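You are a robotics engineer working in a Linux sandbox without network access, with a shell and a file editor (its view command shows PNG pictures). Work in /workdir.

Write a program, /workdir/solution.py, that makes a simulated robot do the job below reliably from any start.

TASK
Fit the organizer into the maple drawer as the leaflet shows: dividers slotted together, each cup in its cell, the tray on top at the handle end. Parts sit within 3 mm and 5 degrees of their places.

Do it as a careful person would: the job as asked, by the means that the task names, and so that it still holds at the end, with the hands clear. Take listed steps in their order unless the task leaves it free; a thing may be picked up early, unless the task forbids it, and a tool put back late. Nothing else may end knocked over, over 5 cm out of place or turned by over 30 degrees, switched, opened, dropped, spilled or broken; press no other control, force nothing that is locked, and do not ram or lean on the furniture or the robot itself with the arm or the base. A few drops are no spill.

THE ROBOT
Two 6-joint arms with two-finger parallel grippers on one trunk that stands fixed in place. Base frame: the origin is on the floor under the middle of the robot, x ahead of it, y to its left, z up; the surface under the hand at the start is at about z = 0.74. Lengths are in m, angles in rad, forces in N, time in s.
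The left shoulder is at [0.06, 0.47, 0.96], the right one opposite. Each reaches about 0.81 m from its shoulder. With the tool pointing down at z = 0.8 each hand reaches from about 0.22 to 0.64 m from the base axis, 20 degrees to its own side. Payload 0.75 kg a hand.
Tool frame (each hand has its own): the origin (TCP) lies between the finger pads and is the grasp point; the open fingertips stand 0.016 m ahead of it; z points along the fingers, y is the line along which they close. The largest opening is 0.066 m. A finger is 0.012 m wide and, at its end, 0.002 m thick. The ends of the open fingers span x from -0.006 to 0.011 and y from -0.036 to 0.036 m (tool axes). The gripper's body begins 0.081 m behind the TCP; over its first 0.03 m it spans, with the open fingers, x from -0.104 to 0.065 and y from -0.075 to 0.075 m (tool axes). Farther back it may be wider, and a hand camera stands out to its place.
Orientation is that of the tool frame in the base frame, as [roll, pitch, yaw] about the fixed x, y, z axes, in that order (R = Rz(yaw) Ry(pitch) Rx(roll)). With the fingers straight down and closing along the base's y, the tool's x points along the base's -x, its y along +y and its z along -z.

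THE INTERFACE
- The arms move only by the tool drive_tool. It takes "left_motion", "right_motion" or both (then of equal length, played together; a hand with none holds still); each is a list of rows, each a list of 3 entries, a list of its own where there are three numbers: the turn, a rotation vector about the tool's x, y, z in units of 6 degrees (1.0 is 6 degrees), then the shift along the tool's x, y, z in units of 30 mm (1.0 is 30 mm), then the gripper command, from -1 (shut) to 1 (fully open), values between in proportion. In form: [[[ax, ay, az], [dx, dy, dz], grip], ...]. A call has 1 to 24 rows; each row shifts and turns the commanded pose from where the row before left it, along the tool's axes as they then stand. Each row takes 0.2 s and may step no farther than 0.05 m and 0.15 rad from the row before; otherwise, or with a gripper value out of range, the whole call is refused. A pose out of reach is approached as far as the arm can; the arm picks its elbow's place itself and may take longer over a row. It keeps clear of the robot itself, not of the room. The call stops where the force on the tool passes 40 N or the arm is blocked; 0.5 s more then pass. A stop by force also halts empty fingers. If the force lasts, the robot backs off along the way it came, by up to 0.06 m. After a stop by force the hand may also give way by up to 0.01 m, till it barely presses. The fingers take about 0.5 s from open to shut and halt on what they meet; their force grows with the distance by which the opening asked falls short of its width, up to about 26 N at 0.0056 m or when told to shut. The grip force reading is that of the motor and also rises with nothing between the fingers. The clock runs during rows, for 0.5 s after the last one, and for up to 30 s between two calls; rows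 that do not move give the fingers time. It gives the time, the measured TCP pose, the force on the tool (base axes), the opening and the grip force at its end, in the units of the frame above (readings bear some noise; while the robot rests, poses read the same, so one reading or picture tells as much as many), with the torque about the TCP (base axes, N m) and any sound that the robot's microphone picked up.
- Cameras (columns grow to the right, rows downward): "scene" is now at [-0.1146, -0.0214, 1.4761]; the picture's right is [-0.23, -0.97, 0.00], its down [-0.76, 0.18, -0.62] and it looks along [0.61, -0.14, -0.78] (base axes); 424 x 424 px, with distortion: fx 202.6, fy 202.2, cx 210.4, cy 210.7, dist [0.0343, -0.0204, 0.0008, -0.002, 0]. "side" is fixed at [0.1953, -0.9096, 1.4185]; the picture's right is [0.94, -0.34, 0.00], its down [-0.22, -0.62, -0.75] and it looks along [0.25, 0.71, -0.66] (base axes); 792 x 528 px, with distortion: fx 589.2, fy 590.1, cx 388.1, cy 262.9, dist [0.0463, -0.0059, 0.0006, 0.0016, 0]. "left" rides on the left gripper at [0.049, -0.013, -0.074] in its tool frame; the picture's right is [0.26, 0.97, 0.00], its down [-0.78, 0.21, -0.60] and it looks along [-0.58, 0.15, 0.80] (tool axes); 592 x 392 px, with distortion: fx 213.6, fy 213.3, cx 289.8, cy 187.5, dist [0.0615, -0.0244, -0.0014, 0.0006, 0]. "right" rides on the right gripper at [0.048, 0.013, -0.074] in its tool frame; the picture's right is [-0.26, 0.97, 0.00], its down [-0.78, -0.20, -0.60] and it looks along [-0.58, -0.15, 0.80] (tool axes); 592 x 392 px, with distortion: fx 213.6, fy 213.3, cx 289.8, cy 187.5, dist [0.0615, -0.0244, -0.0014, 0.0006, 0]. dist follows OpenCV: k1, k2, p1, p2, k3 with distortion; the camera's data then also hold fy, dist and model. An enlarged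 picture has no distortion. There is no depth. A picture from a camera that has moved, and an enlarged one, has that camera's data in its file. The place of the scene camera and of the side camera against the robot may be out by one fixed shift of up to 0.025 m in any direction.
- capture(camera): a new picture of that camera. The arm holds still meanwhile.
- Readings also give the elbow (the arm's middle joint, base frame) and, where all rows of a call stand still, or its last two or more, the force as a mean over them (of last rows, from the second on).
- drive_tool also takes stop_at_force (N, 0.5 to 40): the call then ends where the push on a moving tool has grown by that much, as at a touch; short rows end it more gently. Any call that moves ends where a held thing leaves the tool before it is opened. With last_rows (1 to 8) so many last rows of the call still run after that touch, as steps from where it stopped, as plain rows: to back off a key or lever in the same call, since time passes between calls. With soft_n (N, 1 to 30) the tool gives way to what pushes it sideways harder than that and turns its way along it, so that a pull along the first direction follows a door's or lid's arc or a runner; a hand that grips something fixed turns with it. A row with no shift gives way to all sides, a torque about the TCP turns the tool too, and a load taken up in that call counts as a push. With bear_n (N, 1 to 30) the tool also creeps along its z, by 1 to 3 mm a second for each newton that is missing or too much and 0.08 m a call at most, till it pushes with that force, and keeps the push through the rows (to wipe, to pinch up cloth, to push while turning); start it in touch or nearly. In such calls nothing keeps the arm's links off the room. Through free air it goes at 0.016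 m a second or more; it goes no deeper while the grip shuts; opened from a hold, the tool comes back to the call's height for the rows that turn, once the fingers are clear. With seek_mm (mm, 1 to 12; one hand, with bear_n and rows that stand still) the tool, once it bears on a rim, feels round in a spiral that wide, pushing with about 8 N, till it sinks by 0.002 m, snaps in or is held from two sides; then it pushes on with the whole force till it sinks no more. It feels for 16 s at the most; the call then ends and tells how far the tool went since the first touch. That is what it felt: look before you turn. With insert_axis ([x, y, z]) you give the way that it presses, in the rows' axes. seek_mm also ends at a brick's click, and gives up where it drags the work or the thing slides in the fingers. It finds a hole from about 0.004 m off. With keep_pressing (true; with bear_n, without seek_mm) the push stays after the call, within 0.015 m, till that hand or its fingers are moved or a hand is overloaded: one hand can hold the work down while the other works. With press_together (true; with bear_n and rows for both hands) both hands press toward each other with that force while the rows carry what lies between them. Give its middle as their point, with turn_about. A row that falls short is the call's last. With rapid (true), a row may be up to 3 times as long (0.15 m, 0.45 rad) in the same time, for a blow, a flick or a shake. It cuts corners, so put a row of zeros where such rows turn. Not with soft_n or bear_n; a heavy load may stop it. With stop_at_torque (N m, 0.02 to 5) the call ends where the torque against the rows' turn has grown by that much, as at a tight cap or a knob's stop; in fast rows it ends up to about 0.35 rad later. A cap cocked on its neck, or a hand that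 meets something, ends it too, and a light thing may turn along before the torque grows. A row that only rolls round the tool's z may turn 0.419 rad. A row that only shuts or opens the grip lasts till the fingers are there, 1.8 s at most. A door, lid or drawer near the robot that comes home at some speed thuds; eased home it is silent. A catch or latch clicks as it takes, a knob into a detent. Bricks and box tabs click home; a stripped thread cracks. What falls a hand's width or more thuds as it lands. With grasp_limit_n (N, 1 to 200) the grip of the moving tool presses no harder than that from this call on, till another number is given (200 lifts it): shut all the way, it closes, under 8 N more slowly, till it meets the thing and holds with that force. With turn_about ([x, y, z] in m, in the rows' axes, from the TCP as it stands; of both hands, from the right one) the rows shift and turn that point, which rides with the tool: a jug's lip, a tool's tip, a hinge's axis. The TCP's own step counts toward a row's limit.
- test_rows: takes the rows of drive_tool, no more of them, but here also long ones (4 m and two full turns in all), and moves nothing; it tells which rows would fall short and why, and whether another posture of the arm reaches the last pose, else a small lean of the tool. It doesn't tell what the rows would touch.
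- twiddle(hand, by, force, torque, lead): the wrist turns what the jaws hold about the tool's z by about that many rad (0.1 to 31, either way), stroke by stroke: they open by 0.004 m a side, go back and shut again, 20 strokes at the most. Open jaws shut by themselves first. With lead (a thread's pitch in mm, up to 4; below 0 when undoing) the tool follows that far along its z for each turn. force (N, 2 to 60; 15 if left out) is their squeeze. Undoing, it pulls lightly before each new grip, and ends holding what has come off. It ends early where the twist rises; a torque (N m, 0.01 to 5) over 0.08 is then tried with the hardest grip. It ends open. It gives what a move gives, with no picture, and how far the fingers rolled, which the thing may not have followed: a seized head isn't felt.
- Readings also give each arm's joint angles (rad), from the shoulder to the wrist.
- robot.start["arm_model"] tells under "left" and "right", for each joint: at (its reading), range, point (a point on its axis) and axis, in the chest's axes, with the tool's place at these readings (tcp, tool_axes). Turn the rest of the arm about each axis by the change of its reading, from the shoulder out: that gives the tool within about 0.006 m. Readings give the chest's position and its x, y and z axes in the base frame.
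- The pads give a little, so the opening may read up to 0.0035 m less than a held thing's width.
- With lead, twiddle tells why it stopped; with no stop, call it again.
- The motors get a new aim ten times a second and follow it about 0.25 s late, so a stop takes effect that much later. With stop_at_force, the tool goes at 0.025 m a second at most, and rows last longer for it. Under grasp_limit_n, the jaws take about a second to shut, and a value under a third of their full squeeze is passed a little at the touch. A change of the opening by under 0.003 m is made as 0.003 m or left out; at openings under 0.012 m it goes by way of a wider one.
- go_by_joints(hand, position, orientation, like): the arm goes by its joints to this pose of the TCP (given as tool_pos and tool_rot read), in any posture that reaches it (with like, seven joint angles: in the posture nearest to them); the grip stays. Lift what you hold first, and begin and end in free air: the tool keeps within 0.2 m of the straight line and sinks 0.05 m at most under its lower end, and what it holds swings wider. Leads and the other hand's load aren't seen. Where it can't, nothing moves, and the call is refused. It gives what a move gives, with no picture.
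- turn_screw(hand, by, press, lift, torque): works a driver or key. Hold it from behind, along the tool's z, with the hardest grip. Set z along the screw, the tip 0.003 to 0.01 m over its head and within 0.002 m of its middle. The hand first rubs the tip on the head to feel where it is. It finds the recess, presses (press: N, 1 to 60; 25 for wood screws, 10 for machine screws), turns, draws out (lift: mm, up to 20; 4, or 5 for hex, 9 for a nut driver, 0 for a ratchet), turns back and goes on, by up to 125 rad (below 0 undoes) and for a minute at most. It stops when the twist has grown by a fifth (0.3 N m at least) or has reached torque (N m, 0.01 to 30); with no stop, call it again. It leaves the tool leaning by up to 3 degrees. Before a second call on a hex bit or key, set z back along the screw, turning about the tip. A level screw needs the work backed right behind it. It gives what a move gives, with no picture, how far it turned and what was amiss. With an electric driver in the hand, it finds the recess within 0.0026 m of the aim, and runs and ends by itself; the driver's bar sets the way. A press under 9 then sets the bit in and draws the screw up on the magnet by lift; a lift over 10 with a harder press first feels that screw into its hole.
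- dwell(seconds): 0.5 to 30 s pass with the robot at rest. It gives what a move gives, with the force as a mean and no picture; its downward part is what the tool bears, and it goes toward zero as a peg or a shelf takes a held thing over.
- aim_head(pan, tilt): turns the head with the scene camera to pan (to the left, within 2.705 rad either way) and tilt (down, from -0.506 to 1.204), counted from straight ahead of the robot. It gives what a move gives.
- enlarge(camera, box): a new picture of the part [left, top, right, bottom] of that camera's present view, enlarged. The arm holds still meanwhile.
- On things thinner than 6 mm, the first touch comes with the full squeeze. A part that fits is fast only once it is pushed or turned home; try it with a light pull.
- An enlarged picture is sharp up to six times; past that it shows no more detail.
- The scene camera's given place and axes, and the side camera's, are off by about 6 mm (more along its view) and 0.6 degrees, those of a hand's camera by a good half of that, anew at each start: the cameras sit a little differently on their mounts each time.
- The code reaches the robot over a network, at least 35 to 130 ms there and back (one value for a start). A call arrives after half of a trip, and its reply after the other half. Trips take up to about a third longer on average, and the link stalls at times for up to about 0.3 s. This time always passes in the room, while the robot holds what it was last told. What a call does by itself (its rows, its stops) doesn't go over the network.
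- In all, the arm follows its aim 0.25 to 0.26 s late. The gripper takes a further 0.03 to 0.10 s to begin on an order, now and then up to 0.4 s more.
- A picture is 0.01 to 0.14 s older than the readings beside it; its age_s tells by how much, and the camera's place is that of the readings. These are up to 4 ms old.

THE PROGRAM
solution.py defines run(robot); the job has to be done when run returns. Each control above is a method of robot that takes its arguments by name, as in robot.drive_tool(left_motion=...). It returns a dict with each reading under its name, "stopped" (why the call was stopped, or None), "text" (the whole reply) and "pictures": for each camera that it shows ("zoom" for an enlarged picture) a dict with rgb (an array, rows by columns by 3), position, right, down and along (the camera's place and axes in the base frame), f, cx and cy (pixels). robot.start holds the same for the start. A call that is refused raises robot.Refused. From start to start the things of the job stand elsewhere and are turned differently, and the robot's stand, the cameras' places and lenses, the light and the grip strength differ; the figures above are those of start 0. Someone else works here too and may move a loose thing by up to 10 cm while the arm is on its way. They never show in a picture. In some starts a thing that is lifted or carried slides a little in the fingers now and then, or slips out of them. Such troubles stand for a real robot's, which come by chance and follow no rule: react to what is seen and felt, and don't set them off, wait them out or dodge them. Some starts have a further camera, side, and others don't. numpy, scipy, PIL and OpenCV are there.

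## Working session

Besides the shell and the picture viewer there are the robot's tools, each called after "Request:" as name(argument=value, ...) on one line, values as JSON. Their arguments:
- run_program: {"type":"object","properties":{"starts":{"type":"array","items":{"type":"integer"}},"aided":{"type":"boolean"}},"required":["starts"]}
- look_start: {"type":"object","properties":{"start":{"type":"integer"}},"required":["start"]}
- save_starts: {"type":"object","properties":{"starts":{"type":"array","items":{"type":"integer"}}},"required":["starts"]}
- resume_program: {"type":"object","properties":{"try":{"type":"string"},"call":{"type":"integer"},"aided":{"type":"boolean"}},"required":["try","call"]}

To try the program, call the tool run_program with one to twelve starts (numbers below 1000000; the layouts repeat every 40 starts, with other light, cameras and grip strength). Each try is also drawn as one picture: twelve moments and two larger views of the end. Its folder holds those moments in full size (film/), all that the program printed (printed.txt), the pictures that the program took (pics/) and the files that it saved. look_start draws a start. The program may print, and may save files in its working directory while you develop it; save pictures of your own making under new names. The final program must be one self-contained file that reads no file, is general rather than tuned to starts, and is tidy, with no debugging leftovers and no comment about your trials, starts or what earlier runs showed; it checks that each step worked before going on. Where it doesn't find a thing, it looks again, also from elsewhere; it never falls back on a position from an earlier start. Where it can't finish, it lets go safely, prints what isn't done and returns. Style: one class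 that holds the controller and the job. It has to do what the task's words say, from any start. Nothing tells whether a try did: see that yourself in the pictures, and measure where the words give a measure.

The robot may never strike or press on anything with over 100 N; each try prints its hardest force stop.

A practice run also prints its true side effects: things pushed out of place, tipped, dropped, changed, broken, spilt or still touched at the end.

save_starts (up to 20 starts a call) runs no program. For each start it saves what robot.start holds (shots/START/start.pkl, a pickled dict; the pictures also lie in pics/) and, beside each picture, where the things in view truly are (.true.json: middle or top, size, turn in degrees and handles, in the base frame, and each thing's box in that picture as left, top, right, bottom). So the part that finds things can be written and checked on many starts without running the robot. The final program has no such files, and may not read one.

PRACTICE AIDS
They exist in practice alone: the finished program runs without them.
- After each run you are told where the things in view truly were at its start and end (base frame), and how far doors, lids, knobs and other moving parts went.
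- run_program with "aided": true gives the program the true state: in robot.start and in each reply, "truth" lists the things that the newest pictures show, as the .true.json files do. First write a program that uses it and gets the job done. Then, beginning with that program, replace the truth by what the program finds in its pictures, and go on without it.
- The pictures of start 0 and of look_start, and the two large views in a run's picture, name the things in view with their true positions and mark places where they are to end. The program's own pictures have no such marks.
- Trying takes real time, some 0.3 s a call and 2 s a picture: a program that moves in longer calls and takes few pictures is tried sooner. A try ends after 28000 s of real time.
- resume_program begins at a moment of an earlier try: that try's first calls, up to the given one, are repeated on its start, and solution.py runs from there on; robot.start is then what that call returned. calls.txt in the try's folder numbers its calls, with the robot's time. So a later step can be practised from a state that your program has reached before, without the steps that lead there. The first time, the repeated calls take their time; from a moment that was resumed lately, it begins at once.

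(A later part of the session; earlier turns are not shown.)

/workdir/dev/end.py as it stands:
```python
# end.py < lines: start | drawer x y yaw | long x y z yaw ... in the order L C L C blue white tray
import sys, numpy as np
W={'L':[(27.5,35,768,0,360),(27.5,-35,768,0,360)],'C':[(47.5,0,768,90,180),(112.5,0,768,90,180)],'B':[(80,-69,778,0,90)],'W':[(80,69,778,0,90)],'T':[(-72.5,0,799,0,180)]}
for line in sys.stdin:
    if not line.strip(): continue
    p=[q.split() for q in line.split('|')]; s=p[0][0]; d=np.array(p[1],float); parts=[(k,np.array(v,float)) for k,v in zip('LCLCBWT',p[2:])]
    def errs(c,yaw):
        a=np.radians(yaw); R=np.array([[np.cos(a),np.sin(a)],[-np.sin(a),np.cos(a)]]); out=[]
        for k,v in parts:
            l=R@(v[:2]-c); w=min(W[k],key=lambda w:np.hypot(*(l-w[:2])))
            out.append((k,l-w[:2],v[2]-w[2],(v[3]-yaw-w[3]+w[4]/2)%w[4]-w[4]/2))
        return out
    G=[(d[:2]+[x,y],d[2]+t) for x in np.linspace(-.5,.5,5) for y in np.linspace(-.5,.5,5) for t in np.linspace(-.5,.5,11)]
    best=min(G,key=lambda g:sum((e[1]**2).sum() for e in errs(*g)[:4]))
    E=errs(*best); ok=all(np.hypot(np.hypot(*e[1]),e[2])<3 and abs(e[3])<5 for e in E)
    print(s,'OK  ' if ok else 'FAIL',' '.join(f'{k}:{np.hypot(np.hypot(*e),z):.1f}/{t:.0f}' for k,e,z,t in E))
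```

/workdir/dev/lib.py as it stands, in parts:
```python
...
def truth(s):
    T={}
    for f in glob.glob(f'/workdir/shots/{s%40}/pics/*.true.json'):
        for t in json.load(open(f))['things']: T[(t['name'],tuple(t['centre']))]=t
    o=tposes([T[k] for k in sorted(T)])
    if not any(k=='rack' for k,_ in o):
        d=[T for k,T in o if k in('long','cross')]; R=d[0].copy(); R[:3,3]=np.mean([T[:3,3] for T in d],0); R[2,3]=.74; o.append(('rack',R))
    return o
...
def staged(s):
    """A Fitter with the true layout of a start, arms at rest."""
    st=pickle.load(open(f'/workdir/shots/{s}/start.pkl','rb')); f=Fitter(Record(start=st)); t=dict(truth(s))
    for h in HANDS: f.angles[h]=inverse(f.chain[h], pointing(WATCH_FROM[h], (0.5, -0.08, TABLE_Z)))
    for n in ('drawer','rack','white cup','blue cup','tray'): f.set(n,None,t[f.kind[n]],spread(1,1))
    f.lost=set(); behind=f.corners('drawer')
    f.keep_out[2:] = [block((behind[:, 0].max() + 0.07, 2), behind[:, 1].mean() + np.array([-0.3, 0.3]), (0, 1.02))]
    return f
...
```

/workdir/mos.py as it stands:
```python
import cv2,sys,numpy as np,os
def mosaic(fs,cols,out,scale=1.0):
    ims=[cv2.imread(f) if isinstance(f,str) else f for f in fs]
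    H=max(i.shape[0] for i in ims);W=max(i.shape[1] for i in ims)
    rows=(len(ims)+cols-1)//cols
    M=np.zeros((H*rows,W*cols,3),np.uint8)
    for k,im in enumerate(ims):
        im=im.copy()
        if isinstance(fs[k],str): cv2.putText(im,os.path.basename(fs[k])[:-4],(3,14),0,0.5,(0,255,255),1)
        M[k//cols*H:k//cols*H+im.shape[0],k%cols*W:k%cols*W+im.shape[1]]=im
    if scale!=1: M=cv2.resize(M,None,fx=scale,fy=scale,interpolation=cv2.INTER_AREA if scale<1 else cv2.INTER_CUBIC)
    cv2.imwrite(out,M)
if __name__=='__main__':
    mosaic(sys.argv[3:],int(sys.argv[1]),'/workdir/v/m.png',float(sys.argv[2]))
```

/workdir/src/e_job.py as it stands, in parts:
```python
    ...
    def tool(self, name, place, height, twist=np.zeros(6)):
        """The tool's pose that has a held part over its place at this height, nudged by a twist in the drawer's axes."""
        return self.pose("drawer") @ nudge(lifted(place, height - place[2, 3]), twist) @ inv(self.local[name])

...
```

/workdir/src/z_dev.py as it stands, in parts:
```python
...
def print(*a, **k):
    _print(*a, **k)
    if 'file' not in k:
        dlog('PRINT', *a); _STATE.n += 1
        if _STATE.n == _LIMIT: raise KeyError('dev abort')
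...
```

View /workdir/runs/031_start257/film.png

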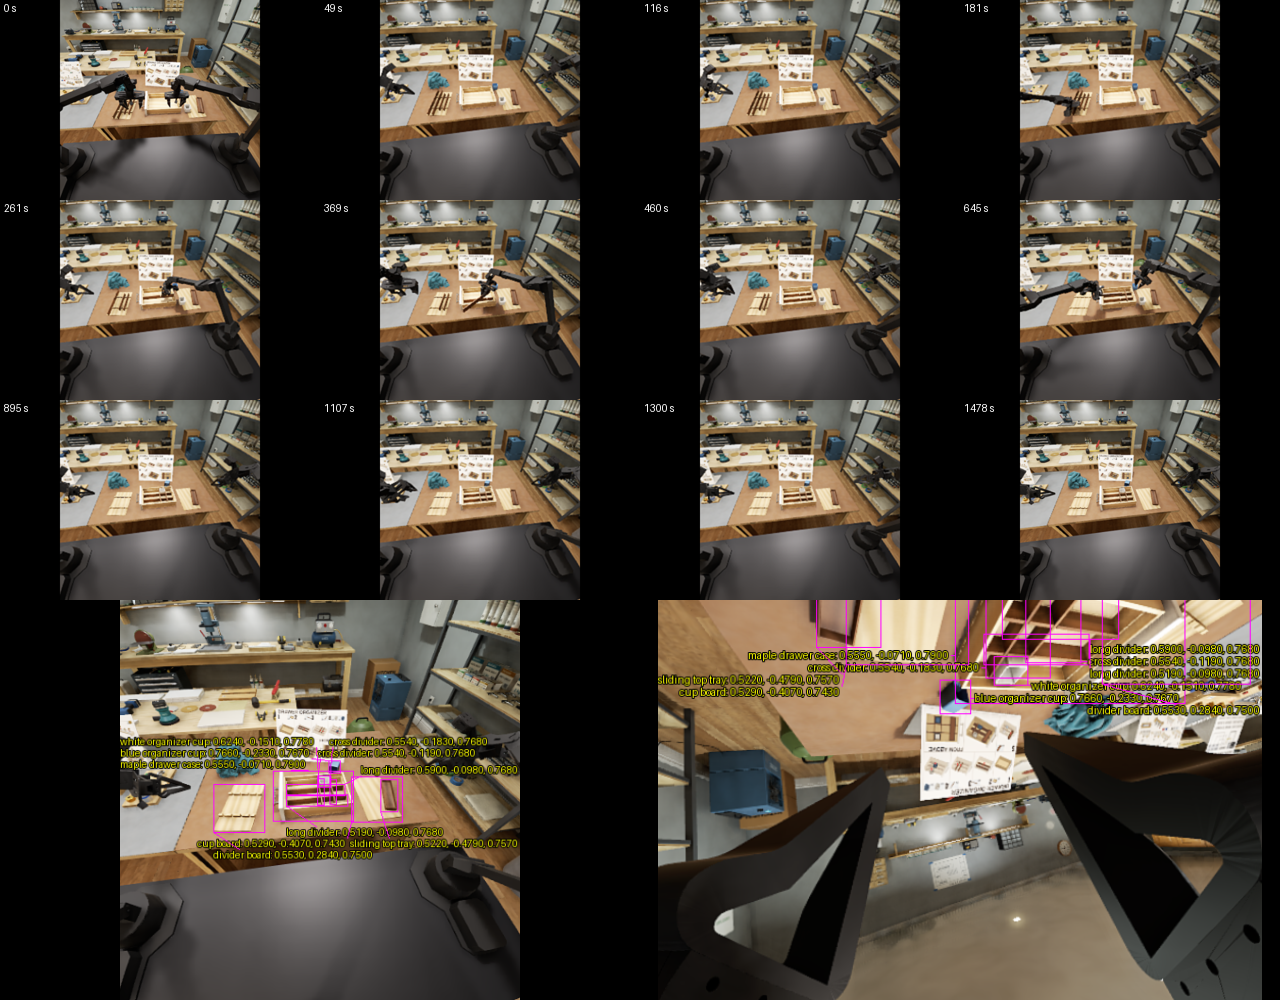

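View /workdir/runs/031_start261/film.png

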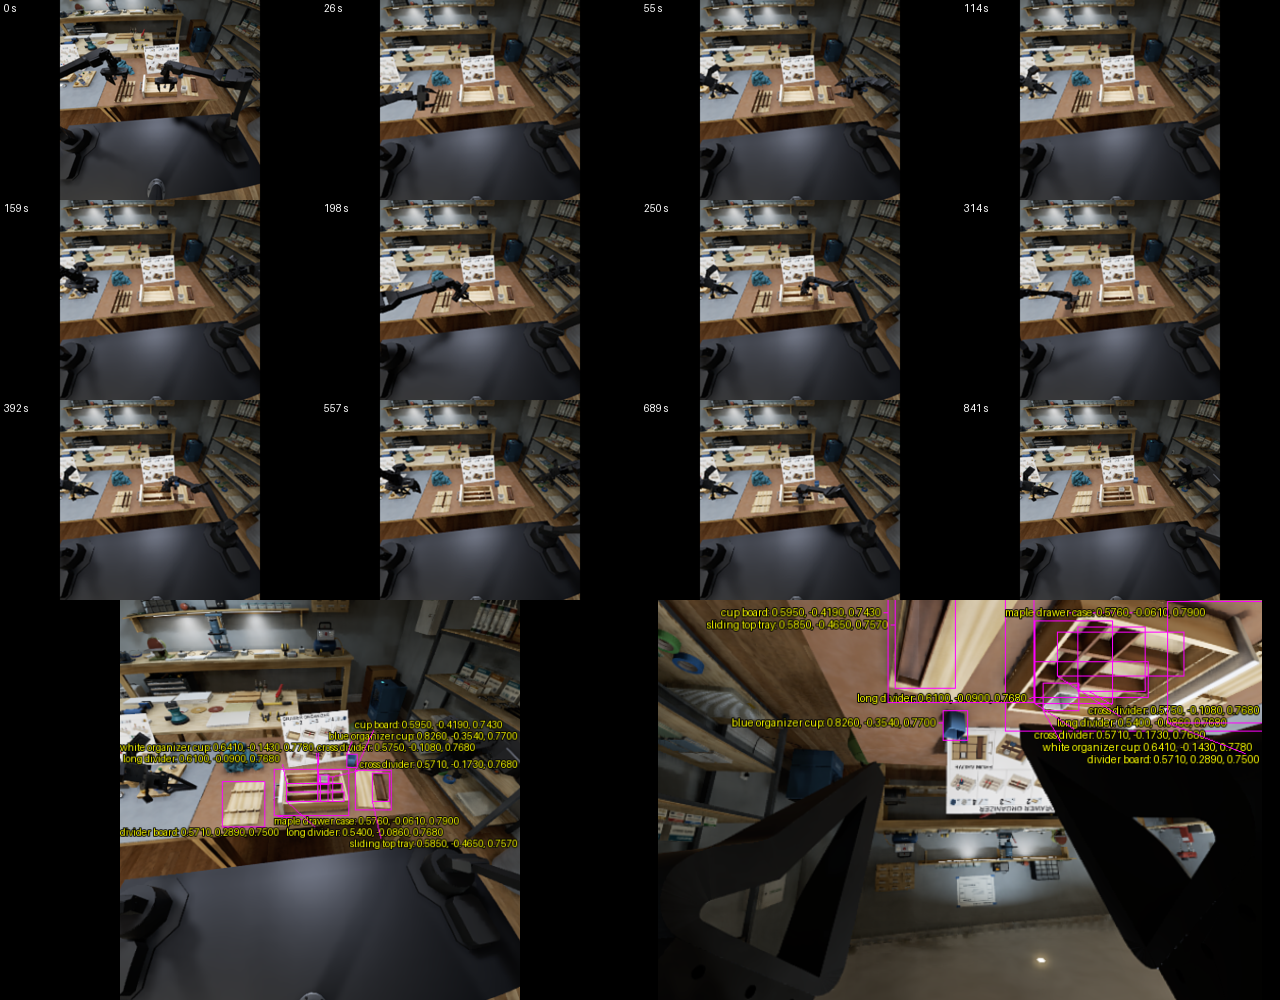

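```bash
cd /workdir && cat > /tmp/e031.txt <<'EOF'
255|506 -103 91|471 -75 768 91|505 -55 768 -179|541 -75 768 91|505 10 768 1|575 -22 778 1|436 -24 778 91|508 -175 799 91
256|489 -113 -91|524 -141 768 -91|489 -160 768 179|454 -140 768 -91|489 -225 768 -1|420 -194 778 -90|559 -194 778 -1|491 -40 799 90
258|455 -72 84|424 -41 768 84|461 -25 768 -6|493 -48 768 84|468 40 768 174|532 0 778 -6|395 15 778 -6|447 -144 799 -96
259|555 -120 -90|590 -148 768 -90|556 -168 768 180|520 -148 768 -90|555 -233 768 -180|486 -201 778 180|624 -199 778 91|555 -48 799 90
260|525 -123 -81|564 -145 768 -81|532 -169 768 -171|495 -155 768 -81|543 -234 768 -171|469 -212 778 9|607 -192 778 -171|514 -50 799 99
262|552 -74 -87|589 -99 768 -87|555 -121 768 -177|519 -102 768 -87|558 -186 768 -177|489 -157 778 3|625 -150 778 -177|549 0 799 -87
264|487 35 -82|526 12 768 -82|493 -13 768 -172|456 3 768 -82|502 -77 768 -172|429 -54 778 -82|566 -35 778 -82|477 106 799 -82
265|405 -194 -91|439 -223 768 -91|404 -242 768 -1|369 -221 768 -91|403 -307 768 -1|335 -274 778 179|473 -275 778 -90|406 -121 799 89
266|496 -116 -93|530 -145 768 -93|494 -163 768 178|460 -142 768 -93|491 -228 768 -3|425 -192 778 177|563 -199 778 87|500 -43 799 88
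267|519 -121 -84|557 -144 768 -84|524 -168 768 -174|487 -152 768 -84|530 -232 768 -174|458 -207 778 96|595 -193 778 96|512 -48 799 96
EOF
python dev/end.py < /tmp/e031.txt; cat /tmp/e031.txt >> dev/ends.txt
cd dev; cat > t64.py <<'EOF'
from lib import *
f=staged(21); c=f.chain['right']
s,e,w=c.points[[1,2,4]]; print(s,np.linalg.norm(e-s),np.linalg.norm(w-e),np.linalg.norm(c.tool[:3,3]-w), c.limits.T)
for k in range(40):
    t=dict(truth(k)); print(k,np.round(t['blue'][:2,3],3),round(np.linalg.norm(t['blue'][:2,3]-s[:2]),3),round(np.linalg.norm(t['tray'][:2,3]-s[:2]),3),end=' | ')
EOF
python t64.py
```

```text
255 OK   L:0.4/0 C:0.6/0 L:0.4/0 C:0.0/0 B:0.7/0 W:0.9/0 T:1.4/0
256 OK   L:0.5/-0 C:0.3/-0 L:0.3/-0 C:0.5/-0 B:1.9/0 W:1.4/-0 T:0.9/0
258 OK   L:0.3/0 C:0.4/0 L:0.6/0 C:0.2/0 B:0.9/0 W:0.7/0 T:0.5/0
259 OK   L:0.2/0 C:0.7/0 L:0.2/0 C:0.3/0 B:0.6/0 W:1.5/1 T:0.2/0
260 OK   L:0.5/0 C:0.9/0 L:0.3/0 C:0.4/0 B:0.7/0 W:1.5/0 T:1.1/0
262 OK   L:0.3/0 C:0.2/0 L:0.7/0 C:0.1/0 B:1.5/0 W:0.3/0 T:1.1/0
264 OK   L:0.5/0 C:0.6/0 L:0.4/0 C:0.1/0 B:0.3/0 W:0.8/0 T:0.9/0
265 OK   L:0.5/0 C:0.1/0 L:0.5/0 C:0.2/0 B:1.0/0 W:1.0/1 T:1.0/0
266 OK   L:0.2/-0 C:0.2/1 L:0.4/-0 C:0.2/-0 B:1.4/-0 W:1.5/-0 T:0.6/1
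267 OK   L:0.5/0 C:0.3/0 L:0.6/0 C:0.6/0 B:0.4/0 W:0.7/0 T:0.5/0
[ 0.06 -0.47  0.96] 0.3058483284244006 0.29995084597026467 0.19973529032448262 [[-3.054 -1.815  0.035 -3.054 -1.833 -3.054]
 [ 3.054  1.222  3.107  3.054  2.199  3.054]]
0 [ 0.581 -0.431] 0.522 0.416 | 1 [ 0.581 -0.422] 0.523 0.51 | 2 [ 0.697 -0.342] 0.65 0.556 | 3 [ 0.604 -0.386] 0.55 0.443 | 4 [ 0.529 -0.296] 0.5 0.418 | 5 [ 0.584 -0.349] 0.538 0.462 | 6 [ 0.623 -0.416] 0.566 0.457 | 7 [ 0.64  -0.362] 0.59 0.433 | 8 [ 0.574 -0.27 ] 0.552 0.402 | 9 [ 0.553 -0.528] 0.496 0.402 | 10 [ 0.573 -0.267] 0.552 0.407 | 11 [ 0.672 -0.39 ] 0.617 0.56 | 12 [ 0.527 -0.348] 0.483 0.438 | 13 [ 0.502 -0.392] 0.449 0.43 | 14 [ 0.533 -0.263] 0.516 0.442 | 15 [ 0.634 -0.427] 0.576 0.492 | 16 [ 0.644 -0.362] 0.594 0.491 | 17 [ 0.689 -0.309] 0.649 0.462 | 18 [ 0.553 -0.35 ] 0.507 0.423 | 19 [ 0.623 -0.351] 0.575 0.41 | 20 [ 0.616 -0.421] 0.558 0.464 | 21 [ 0.747 -0.351] 0.697 0.525 | 22 [ 0.59  -0.341] 0.545 0.521 | 23 [ 0.527 -0.272] 0.507 0.426 | 24 [ 0.566 -0.247] 0.553 0.399 | 25 [ 0.534 -0.451] 0.474 0.377 | 26 [ 0.632 -0.388] 0.578 0.5 | 27 [ 0.569 -0.451] 0.509 0.436 | 28 [ 0.566 -0.482] 0.506 0.485 | 29 [ 0.584 -0.444] 0.525 0.454 | 30 [ 0.582 -0.334] 0.539 0.37 | 31 [ 0.658 -0.336] 0.613 0.46 | 32 [ 0.703 -0.362] 0.652 0.534 | 33 [ 0.69  -0.407] 0.633 0.462 | 34 [ 0.595 -0.26 ] 0.575 0.478 | 35 [ 0.561 -0.376] 0.51 0.449 | 36 [ 0.562 -0.252] 0.547 0.475 | 37 [ 0.569 -0.354] 0.522 0.452 | 38 [ 0.639 -0.332] 0.595 0.564 | 39 [ 0.594 -0.37 ] 0.543 0.407 | 
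```

```bash
cd /workdir; ls; wc -l src/*; cat src/a_geom.py
```

```text
__pycache__
base.py
build.sh
dev
e1.py
e2.py
e3.py
e4.py
e5.py
final_v1.py
final_v2.py
mk.sh
mkdrop.sh
mkresume.sh
mos.py
pics
reach.py
rect.py
runs
shots
solution.py
src
src_old10
src_old11
src_old12
src_old6
src_old7
src_old8
src_old9
start0
summ.py
v
   191 src/a_geom.py
   235 src/b_vision.py
    67 src/b_wsearch.py
   229 src/c_arm.py
   429 src/d_robot.py
   576 src/e_job.py
   108 src/z_dev.py
    25 src/zz_drop.py.off
  1860 total
"""Fit the organizer into the maple drawer: dividers, cups, then the tray.

The parts are known by their drawings. Their edges are matched in the pictures,
and one Kalman filter keeps their poses together with the errors of the cameras
and of the arms' joints. Every step is planned on that estimate and then checked.
"""
from collections import Counter
from contextlib import suppress
from copy import deepcopy
from functools import cache, partial
from itertools import product
from types import SimpleNamespace as Record

import cv2
import numpy as np
from scipy.spatial import cKDTree
from scipy.spatial.transform import Rotation

MM = 1e-3
DEG = np.pi / 180
UP = np.array([0.0, 0.0, 1.0])
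HANDS = ("left", "right")
PARTNER = dict(zip(HANDS, HANDS[::-1]))
TABLE_Z = 0.74
WORK_AREA = np.array([(0.22, 0.82), (-0.76, 0.58)])


# ---------------------------------------------------------------- rigid motions

def rot(vector):
    return Rotation.from_rotvec(vector).as_matrix()


def rotvec(matrix):
    return Rotation.from_matrix(matrix).as_rotvec()


def frame(position=(0, 0, 0), axes=np.eye(3)):
    pose = np.eye(4)
    pose[:3, :3], pose[:3, 3] = axes, position
    return pose


def flat(x, y, z, yaw=0.0):
    return frame((x, y, z), rot(UP * yaw))


def inv(pose):
    return frame(-pose[:3, :3].T @ pose[:3, 3], pose[:3, :3].T)


def apply(pose, points):
    """Points carried by a pose, or by each of a stack of poses."""
    shift = pose[:3, 3] if pose.ndim == 2 else pose[..., None, :3, 3]
    return np.asarray(points) @ np.swapaxes(pose[..., :3, :3], -1, -2) + shift


def nudge(pose, twist):
    """The pose shifted, and turned about its own origin, in base axes."""
    return frame(pose[:3, 3] + twist[:3], rot(twist[3:]) @ pose[:3, :3])


def offset(start, end):
    """The twist that nudges one pose onto another."""
    return np.r_[end[:3, 3] - start[:3, 3], rotvec(end[:3, :3] @ start[:3, :3].T)]


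def lifted(pose, height):
    return frame(UP * height) @ pose


def levelled(pose):
    return flat(*pose[:3, 3], np.arctan2(pose[1, 0], pose[0, 0]))


def adjoint(pose):
    """Carries a twist from the pose's own frame to the base frame."""
    axes = pose[:3, :3]
    return np.block([[axes, np.cross(pose[:3, 3], axes.T).T], [np.zeros((3, 3)), axes]])


def spread(shift, turn):
    """Six standard deviations from millimetres and degrees."""
    return np.r_[np.ones(3) * shift * MM, np.ones(3) * turn * DEG]


def eased(count):
    """Shares of a way, one for each of so many rows, with a soft start and end."""
    share = np.arange(1, count + 1) / count
    return share - 0.7 * np.sin(2 * np.pi * share) / (2 * np.pi)


def curve(controls, shares):
    """Points on the cubic Bezier curve with these four control points."""
    power = np.arange(4)
    return ([1, 3, 3, 1] * shares[:, None] ** power * (1 - shares[:, None]) ** power[::-1]) @ controls


# ---------------------------------------------------------------- the parts' drawings (mm)

TABLE, MAPLE, WALNUT, WHITE, BLUE = range(5)
# Brightness, yellowness and blueness of each material's side and top, against the table's.
LOOKS = np.array([
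    [[0.0, 0.0, 0.0], [0.0, 0.0, 0.0]],
    [[-0.15, 0.09, -0.19], [0.45, 0.08, 0.0]],
    [[-1.0, -0.02, 0.05], [-0.2, -0.04, 0.09]],
    [[0.15, 0.02, 0.33], [0.7, 0.03, 0.23]],
    [[-0.6, 0.0, 1.37], [-0.05, 0.01, 1.02]]])
LOOK_SPREAD = np.array([0.45, 0.07, 0.3])
# The bounds within which a material's look lies.
TINTS = {
    MAPLE: ([-0.8, 0.04, -0.5], [1.5, 0.25, 0.15]),
    WALNUT: ([-2.5, -0.2, -0.3], [-0.15, -0.02, 0.35]),
    WHITE: ([-0.35, -0.04, 0.12], [1.5, 0.08, 0.6]),
    BLUE: ([-2.0, -0.08, 0.55], [0.6, 0.09, 3.0])}


def solid(boxes, filleted=False):
    """A shape made of boxes (x, y and z spans, material, radii of the x, y and z edges). Filleted hollows show no edge."""
    spans = np.array([box[:3] for box in boxes], float) * MM
    low, high = spans.min(2), spans.max(2)
    edges = []
    for lo, hi, box in zip(low, high, boxes):
        for a, one, two in product(range(3), (-1, 1), (-1, 1)):
            along, b, c = np.roll(np.eye(3), -a, 0)
            b, c = b * one, c * two
            corner = np.where(b + c > 0, hi, lo) * (1 - along)
            points = corner + np.arange(lo[a] + 1.5 * MM, hi[a] - 1.4 * MM, MM)[:, None] * along
            probes = points[:, None, None] + 0.2 * MM * np.array([b + c, b - c, c - b, -b - c])[:, None]
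            filled = ((probes > low) & (probes < high)).all(3).any(2).sum(1)
            trim = max(box[4][:a] + box[4][a + 1:]) * MM
            straight = (points[:, a] > low[:, a].min() + trim) & (points[:, a] < high[:, a].max() - trim)
            keep = straight & np.isin(filled, 1 if filleted else (1, 3))
            rest = np.tile(np.r_[along, b, c, len(edges)], (len(points), 1))
            edges.append(np.c_[points, rest, (filled == 1) * box[4][a] * MM][keep])
    edges = np.vstack(edges)
    return Record(low=low, high=high, material=np.array([box[3] for box in boxes]), boxes=boxes,
                  points=edges[:, :3], along=edges[:, 3:6], faces=edges[:, 6:12].reshape(-1, 2, 3),
                  edge=edges[:, 12].astype(int), taper=np.zeros((len(edges), 3)), radius=edges[:, 13],
                  corners=np.array(list(product(*zip(low.min(0), high.max(0))))))


def slotted(half, slots):
    """The spans that slots of 7 mm leave of a length."""
    ends = [-half] + [slot + side for slot in slots for side in (-3.5, 3.5)] + [half]
    return list(zip(ends[::2], ends[1::2]))


def tub(a, b, height, wall, floor, draft, material, radii):
    """An open box whose sides stand in by `draft` at the foot."""
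    boxes = [((wall - a, a - wall), (wall - b, b - wall), (0, floor))]
    for s in (-1, 1):
        boxes += [((-a, a), (s * b, s * (b - wall)), (0, height)),
                  ((s * a, s * (a - wall)), (wall - b, b - wall), (0, height))]
    shape = solid([(*box, material, radii) for box in boxes], filleted=draft > 0)
    shape.taper = draft * (1 - shape.points[:, 2:] / (height * MM)) / [a, b, np.inf]
    return shape


def drawer_shape():
    boxes = [((-154, 154), (-104, 104), (0, 8))]
    for s in (-1, 1):
        boxes += [((-162, 162), (104 * s, 112 * s), (0, 71.5)), ((154 * s, 162 * s), (-104, 104), (0, 71.5))]
        boxes += [(x, (99.8 * s, 104 * s), (8, 48)) for x in slotted(154, CROSS_SLOTS)]
        boxes += [((149.8 * s, 154 * s), y, (8, 48)) for y in slotted(99.8, LONG_SLOTS)]
    front = [((-180.5, -162), (-125, 125), (0, 100), WHITE, (2.2, 2.2, 2.2)),
             ((-217, -205), (-60, 60), (45.5, 57.5), WHITE, (6, 6, 6))]
    return solid([(*box, MAPLE, EASED) for box in boxes] + front)


def divider_shape(half, slots, whole, notched):
    boxes = [((-half, half), (-3, 3), whole)] + [(x, (-3, 3), notched) for x in slotted(half, slots)]
    return solid([(*box, WALNUT, EASED) for box in boxes])


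def rack_shape():
    boxes = [((-150, 150), (-85, 85), (0, 6))]
    boxes += [((64 * s, 76 * s), y, (6, 20)) for s in (-1, 1) for y in slotted(85, RACK_SLOTS)]
    return solid([(*box, MAPLE, EASED) for box in boxes])


EASED = (0.6, 0.6, 0.6)
LONG_SLOTS, CROSS_SLOTS, RACK_SLOTS = (-35, 35), (20, 85), (-63, -21, 21, 63)
SHAPES = {
    "drawer": drawer_shape(),
    "rack": rack_shape(),
    "long": divider_shape(153.5, CROSS_SLOTS, (0, 20), (20, 40)),
    "cross": divider_shape(103.5, LONG_SLOTS, (20, 40), (0, 20)),
    "white": tub(28, 28, 60, 3, 2.5, 2, WHITE, (1, 1, 6)),
    "blue": tub(28, 28, 60, 3, 2.5, 2, BLUE, (1, 1, 6)),
    "tray": tub(28, 103, 22, 4, 4.5, 0, WALNUT, (1.3, 1.3, 2))}
```

```bash
cd /workdir; cat src/c_arm.py
```

```text
# ---------------------------------------------------------------- arms

JOINTS = [0, 1, 3, 4, 5, 6]
FINGERTIP = np.array([5, 0, 16]) * MM
FULL_OPENING = 0.066
BENT = 0.5  # the elbow's least angle


def links(chain, angles):
    """How each of the six links has moved from where it is with all joints at zero."""
    turns = rot((angles[..., None] * chain.axes).reshape(-1, 3)).reshape(*angles.shape, 3, 3)
    poses = np.zeros((*angles.shape, 4, 4))
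    poses[..., :3, :3], poses[..., 3, 3] = turns, 1
    poses[..., :3, 3] = chain.points - (turns @ chain.points[..., None])[..., 0]
    for k in range(1, 6):
        poses[..., k, :, :] = poses[..., k - 1, :, :] @ poses[..., k, :, :]
    return poses


def forward(chain, angles):
    return links(chain, angles)[..., 5, :, :] @ chain.tool


def screws(chain, angles):
    """The joints' axes as twists about the base frame's origin, in columns."""
    poses = links(chain, angles)
    axes = (poses[:, :3, :3] @ chain.axes[..., None])[..., 0]
    return np.c_[np.cross(apply(poses, chain.points[:, None])[:, 0], axes), axes].T


def make_chain(model, chest):
    axes, points, angles, limits = (np.array(model[key])[JOINTS] for key in ("axis", "point", "at", "range"))
    chain = Record(axes=axes / np.linalg.norm(axes, axis=1, keepdims=True), points=points + chest)
    back = links(chain, -angles)
    return Record(axes=(back[:, :3, :3] @ chain.axes[..., None])[..., 0], limits=limits,
                  points=apply(back, chain.points[:, None])[:, 0],
                  tool=back[5] @ frame(model["tcp"] + chest, rot(rotvec(np.transpose(model["tool_axes"])))))


def inverse(chain, poses):
    """The joint angles, elbow up, for tool poses; the elbow is straight where they are out of reach."""
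    shoulder, elbow, wrist = chain.points[[1, 2, 4]]
    motion = (poses @ inv(chain.tool)).reshape(-1, 4, 4)
    x, y, z = (apply(motion, wrist[None])[:, 0] - shoulder).T
    upper, lower = elbow - shoulder, wrist - elbow
    a, b = np.linalg.norm(upper), np.linalg.norm(lower)
    bend = np.arccos(np.clip((x * x + y * y + z * z - a * a - b * b) / (2 * a * b), -1, 1))
    rise = np.arctan2(np.hypot(x, y), z) - np.arctan2(b * np.sin(bend), a + b * np.cos(bend))
    angles = np.zeros((len(motion), 6))
    angles[:, 0] = np.arctan2(y, x) * np.sign(chain.axes[0, 2])
    angles[:, 1] = rise - np.arctan2(upper[0], upper[2])
    angles[:, 2] = rise + bend - np.arctan2(lower[0], lower[2]) - angles[:, 1]
    basis = np.c_[chain.axes[3], chain.axes[4], np.cross(chain.axes[3], chain.axes[4])]
    rest = basis.T @ np.swapaxes(links(chain, angles)[:, 2, :3, :3], 1, 2) @ motion[:, :3, :3] @ basis
    angles[:, 3] = np.arctan2(rest[:, 1, 0], -rest[:, 2, 0])
    angles[:, 4] = np.arccos(np.clip(rest[:, 0, 0], -1, 1))
    angles[:, 5] = np.arctan2(rest[:, 0, 1], rest[:, 0, 2]) * np.sign(chain.axes[5] @ chain.axes[3])
    return angles.reshape(*poses.shape[:-2], 6)


def strain(chain, angles):
    """How awkward a posture is; infinite near the ends of the joints' travel or of the reach."""
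    low, high = chain.limits.T + np.outer([1, -1], [0.08, 0.04, 0.08, 0.08, 0.08, 0.08])
    low[2], low[3], high[3], low[4] = BENT, -2.0, 2.0, 0.25
    elbow, forearm, roll = angles[..., 2], angles[..., 3], angles[..., 5]
    cost = (np.maximum(1.0 - elbow, 0) / 0.35) ** 2 + 0.3 * forearm ** 2 + 4 * np.maximum(np.abs(roll) - 2.6, 0) ** 2
    return np.where(((angles > low) & (angles < high)).all(-1), cost, np.inf)


def wedge(near, far, gap=6):
    """Points on the hull of two rectangles (x span, y span, z), given in mm."""
    ends = np.array([[[x, y, z] for x in xs for y in ys] for xs, ys, z in (near, far)], float).reshape(2, 2, 2, 3)
    counts = [int(np.linalg.norm(np.diff(ends, axis=k), axis=-1).max() / gap) + 2 for k in range(3)]
    grid = np.array(list(product(*(np.linspace(0, 1, count) for count in counts))))
    weights = np.stack([1 - grid, grid], 2)[(grid % 1 == 0).any(1)]
    return np.einsum("na,nb,nc,abci->ni", weights[:, 0], weights[:, 1], weights[:, 2], ends) * MM


FINGER = [wedge(((0, 10), (0, 2), 16), ((-11, 17), (3, 14), -13), 7),
          wedge(((-11, 17), (3, 14), -13), ((-23, 24), (6, 26), -42), 11),
          wedge(((-26, 27), (6, 27), -42), ((-28, 29), (8, 28), -78), 15)]
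PALM = [wedge(((-21, 21), (-77, 77), -78), ((-21, 21), (-77, 77), -104), 16),
        wedge(((-39, 33), (-30, 30), -87), ((-39, 25), (-30, 30), -220), 25),
        wedge(((-104, -96), (-22, 22), -95), ((-114, -39), (-22, 22), -122), 20),
        wedge(((-114, -39), (-22, 22), -122), ((-85, -39), (-22, 22), -142), 25)]
LENS = wedge(((50, 60), (3, 23), -69), ((36, 68), (3, 23), -90), 15)


def gripper(hand, opening):
    """The gripper's convex pieces as points in the tool's frame."""
    fingers = [(piece + [0, opening / 2, 0]) * [1, side, 1] for piece in FINGER for side in (-1, 1)]
    return fingers + PALM + [LENS * [1, 1 if hand == "right" else -1, 1]]


def gripper_points(hand, opening):
    """The gripper's points and the room that each is to be given."""
    points = np.vstack(gripper(hand, opening))
    return points, np.interp(points[:, 2], [-0.08, 0.0], [8 * MM, 2 * MM])


def limbs(chain, angles):
    """Points along the middle of the upper arm and the forearm."""
    poses = links(chain, angles)
    shoulder, elbow, wrist = (apply(poses[..., k, :, :], chain.points[k:k + 1]) for k in (1, 2, 4))
    share = np.linspace(0, 1, 8)[:, None]
    return np.concatenate([shoulder + share * (elbow - shoulder), elbow + share * (wrist - elbow)], -2)


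def pointing(position, target, roll=0.0):
    """The tool's pose with its fingers toward a target."""
    way = np.subtract(target, position)
    axis = np.cross(-UP, way)
    lean = axis / np.linalg.norm(axis) * np.arctan2(np.linalg.norm(axis), -way[2])
    return frame(position, rot(lean) @ np.diag([-1.0, 1, -1]) @ rot(UP * roll))


def distance(points, bodies, far=0.03):
    """Each point's distance from the nearest body, negative inside, and `far` at the most."""
    columns = points.reshape(-1, 3).T.astype(np.float32, order="C")
    result = np.full(columns.shape[1], far)
    for shape, pose in bodies:
        back, lows, highs = map(np.float32, (inv(pose), shape.low[..., None], shape.high[..., None]))
        local = back[:3, :3] @ columns + back[:3, 3:]
        near = ((local > lows.min(0) - far) & (local < highs.max(0) + far)).all(0)
        local, best = local.compress(near, 1), result[near]
        for low, high in zip(lows, highs):
            out = np.maximum(low - local, local - high)
            best = np.minimum(best, np.sqrt((np.maximum(out, 0) ** 2).sum(0)) + np.minimum(out.max(0), 0))
        result[near] = best
    return result.reshape(points.shape[:-1])


def block(x, y, z):
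    return Record(low=np.array([[x[0], y[0], z[0]]]), high=np.array([[x[1], y[1], z[1]]])), np.eye(4)


# ---------------------------------------------------------------- grasps and places

def make_grasps(kind):
    """Every way to hold a part: the tool's pose in the part's frame, the width held, the opening to come with, a cost."""
    x, y, z = np.eye(3)
    leans = np.arange(-50, 51, 5)
    places = []  # the fingertips' place, the closing axis, the side that the hand comes from, width, opening
    if kind in DIVIDERS:
        half = SHAPES[kind].high[:, 0].max() / MM
        for a in np.arange(-140, 141, 10):
            if abs(a) < half - 10 and all(abs(a - slot) > 9 for slot in (CROSS_SLOTS if kind == "long" else LONG_SLOTS)):
                places.append(((a, 0, 17), y, z, 6, 26))
                if a % 20 == 0:
                    places += [((a, 0, 23), y, -z, 6, 26)] + [((a, -1.5 * s, 20), z, s * y, 40, 52) for s in (-1, 1)]
    elif kind == "drawer":
        places += [((a, 108 * s, 56), y, z, 8, 30) for a in np.arange(-120, 61, 20) for s in (-1, 1)]
        places += [((158, a, 56), x, z, 8, 30) for a in (-60, 0, 60)] + [((-171, a, 86), x, z, 18, 40) for a in (-60, 0, 60)]
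    elif kind == "tray":
        for a in np.arange(-80, 81, 20):
            places += [((0, a, 9), x, z, 56, 66), ((0, a, 13), x, -z, 56, 66)]
            places += [((26 * s, a, 11), x, z, 4, 22) for s in (-1, 1)]
            places += [((14 * s, a, 11), z, s * x, 22, 44) for s in (-1, 1)]
    else:
        for across, other in ((x, y), (y, x)):
            places += [(44 * z, across, z, 55, 66), (16 * z, across, -z, 53, 66)]
            places += [(50 * z + a * other, across, z, 56, 66) for a in (-12, 0, 12)]
            places += [(44 * z + 26 * s * across + a * other, across, z, 3, 22) for s in (-1, 1) for a in (-8, 0, 8)]
            places += [(25 * z + 8 * s * other, across, s * other, 54, 66) for s in (-1, 1)]
    found = []
    for (tip, closing, side, width, opening), flip in product(places, (-1, 1)):
        axes = np.c_[np.cross(flip * closing, -side), flip * closing, -side] @ rot(np.outer(leans * DEG, y))
        poses = np.array([frame(np.array(tip) * MM, turned) for turned in axes]) @ frame(-FINGERTIP)
        points = apply(poses, gripper_points("left", opening * MM)[0])
        free = distance(points, [(SHAPES[kind], np.eye(4))], 4 * MM).min(1) > 3 * MM
        lever = np.hypot(*tip[:2]) * SHAPES[kind].corners.max() / 0.008
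        cost = (leans / 40) ** 2 + (lever * MM) ** 2
        cost += 0.5 * (width < 5) + 3 * (side[2] < 0.5) + 1.5 * (kind in CUPS and tip[2] > 48)
        found += [(pose, width * MM, opening * MM, own) for pose, own in zip(poses[free], cost[free])]
    return Record(**dict(zip(("pose", "width", "opening", "cost"), map(np.array, zip(*found)))))


def crowding(hand, few, many):
    """How much each of a few grasps by one hand (rows) is in the way of each of many by the other."""
    clouds = np.array([apply(pose, gripper_points(PARTNER[hand], opening)[0][::3])
                       for pose, opening in zip(many.pose, many.opening)])
    trees = [cKDTree(apply(pose, gripper_points(hand, opening)[0])) for pose, opening in zip(few.pose, few.opening)]
    gaps = np.array([tree.query(clouds, distance_upper_bound=0.05)[0].min(1) for tree in trees]).reshape(len(trees), len(clouds))
    return np.where(gaps > 0.02, (np.maximum(0.04 - gaps, 0) / 0.015) ** 2, np.inf)


def cheapest(costs, count, limit=np.inf):
    order = np.argsort(costs)[:count]
    return order[costs[order] < limit]


def make_touches(spots):
    """Ways to set the shut fingertips on one of some spots from above, the first spot best, in the form of grasps."""
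    poses, costs = [], []
    for (k, spot), lean, way, roll in product(enumerate(spots), (0, 0.3, 0.6), *[np.arange(8) * np.pi / 4] * 2):
        axes = rot(lean * np.array([np.cos(way), np.sin(way), 0])) @ np.diag([-1.0, 1, -1]) @ rot(UP * roll)
        poses.append(frame(spot, axes) @ frame(-FINGERTIP))
        costs.append(0.6 * k + 4 * lean ** 2 + np.cos(roll) ** 2)
    return Record(pose=np.array(poses), opening=np.zeros(len(poses)), cost=np.array(costs))


def attitudes(kind, fallen):
    """How a thing may rest on a level surface: upright, or rolled over about its length."""
    rolls = (0, 45, -45, 90, -90) if kind in DIVIDERS else (0, 90, -90, 180)
    turned = [frame(axes=rot(np.eye(3)[int(kind == "tray")] * roll * DEG)) for roll in (rolls if fallen else [0])]
    base = 0 if kind in STANDS else 3 * MM
    return [lifted(pose, base - apply(pose, SHAPES[kind].corners)[:, 2].min()) for pose in turned]


# Each part's kind and its place in the drawer, in the leaflet's order.
PLAN = {
    "first long divider": ("long", flat(0, -0.035, 0.008)),
    "second long divider": ("long", flat(0, 0.035, 0.008)),
    "first cross divider": ("cross", flat(0.085, 0, 0.008, 90 * DEG)),
    "second cross divider": ("cross", flat(0.020, 0, 0.008, 90 * DEG)),
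    "white cup": ("white", flat(0.0525, 0.069, 0.008)),
    "blue cup": ("blue", flat(0.0525, -0.069, 0.008)),
    "tray": ("tray", flat(-0.100, 0, 0.048))}
DIVIDERS, CUPS = ("long", "cross"), ("white", "blue")
STANDS = {"drawer": np.array([(0.3, 0.7), (-0.35, 0.2)]), "rack": np.array([(0.3, 0.7), (0.0, 0.55)])}
HALF_TURNS = np.array([frame(0.02 * UP, rot(np.pi * axis)) @ frame(-0.02 * UP) for axis in np.eye(4)[:, 1:]])
SYMMETRY = {"drawer": 1, "rack": 1, "long": 1, "cross": 2, "white": 4, "blue": 4, "tray": 2}


def alike(kind, pose):
    """The poses in which a part looks as it does in this one."""
    return [pose @ flat(0, 0, 0, 2 * np.pi * k / SYMMETRY[kind]) for k in range(SYMMETRY[kind])]
```

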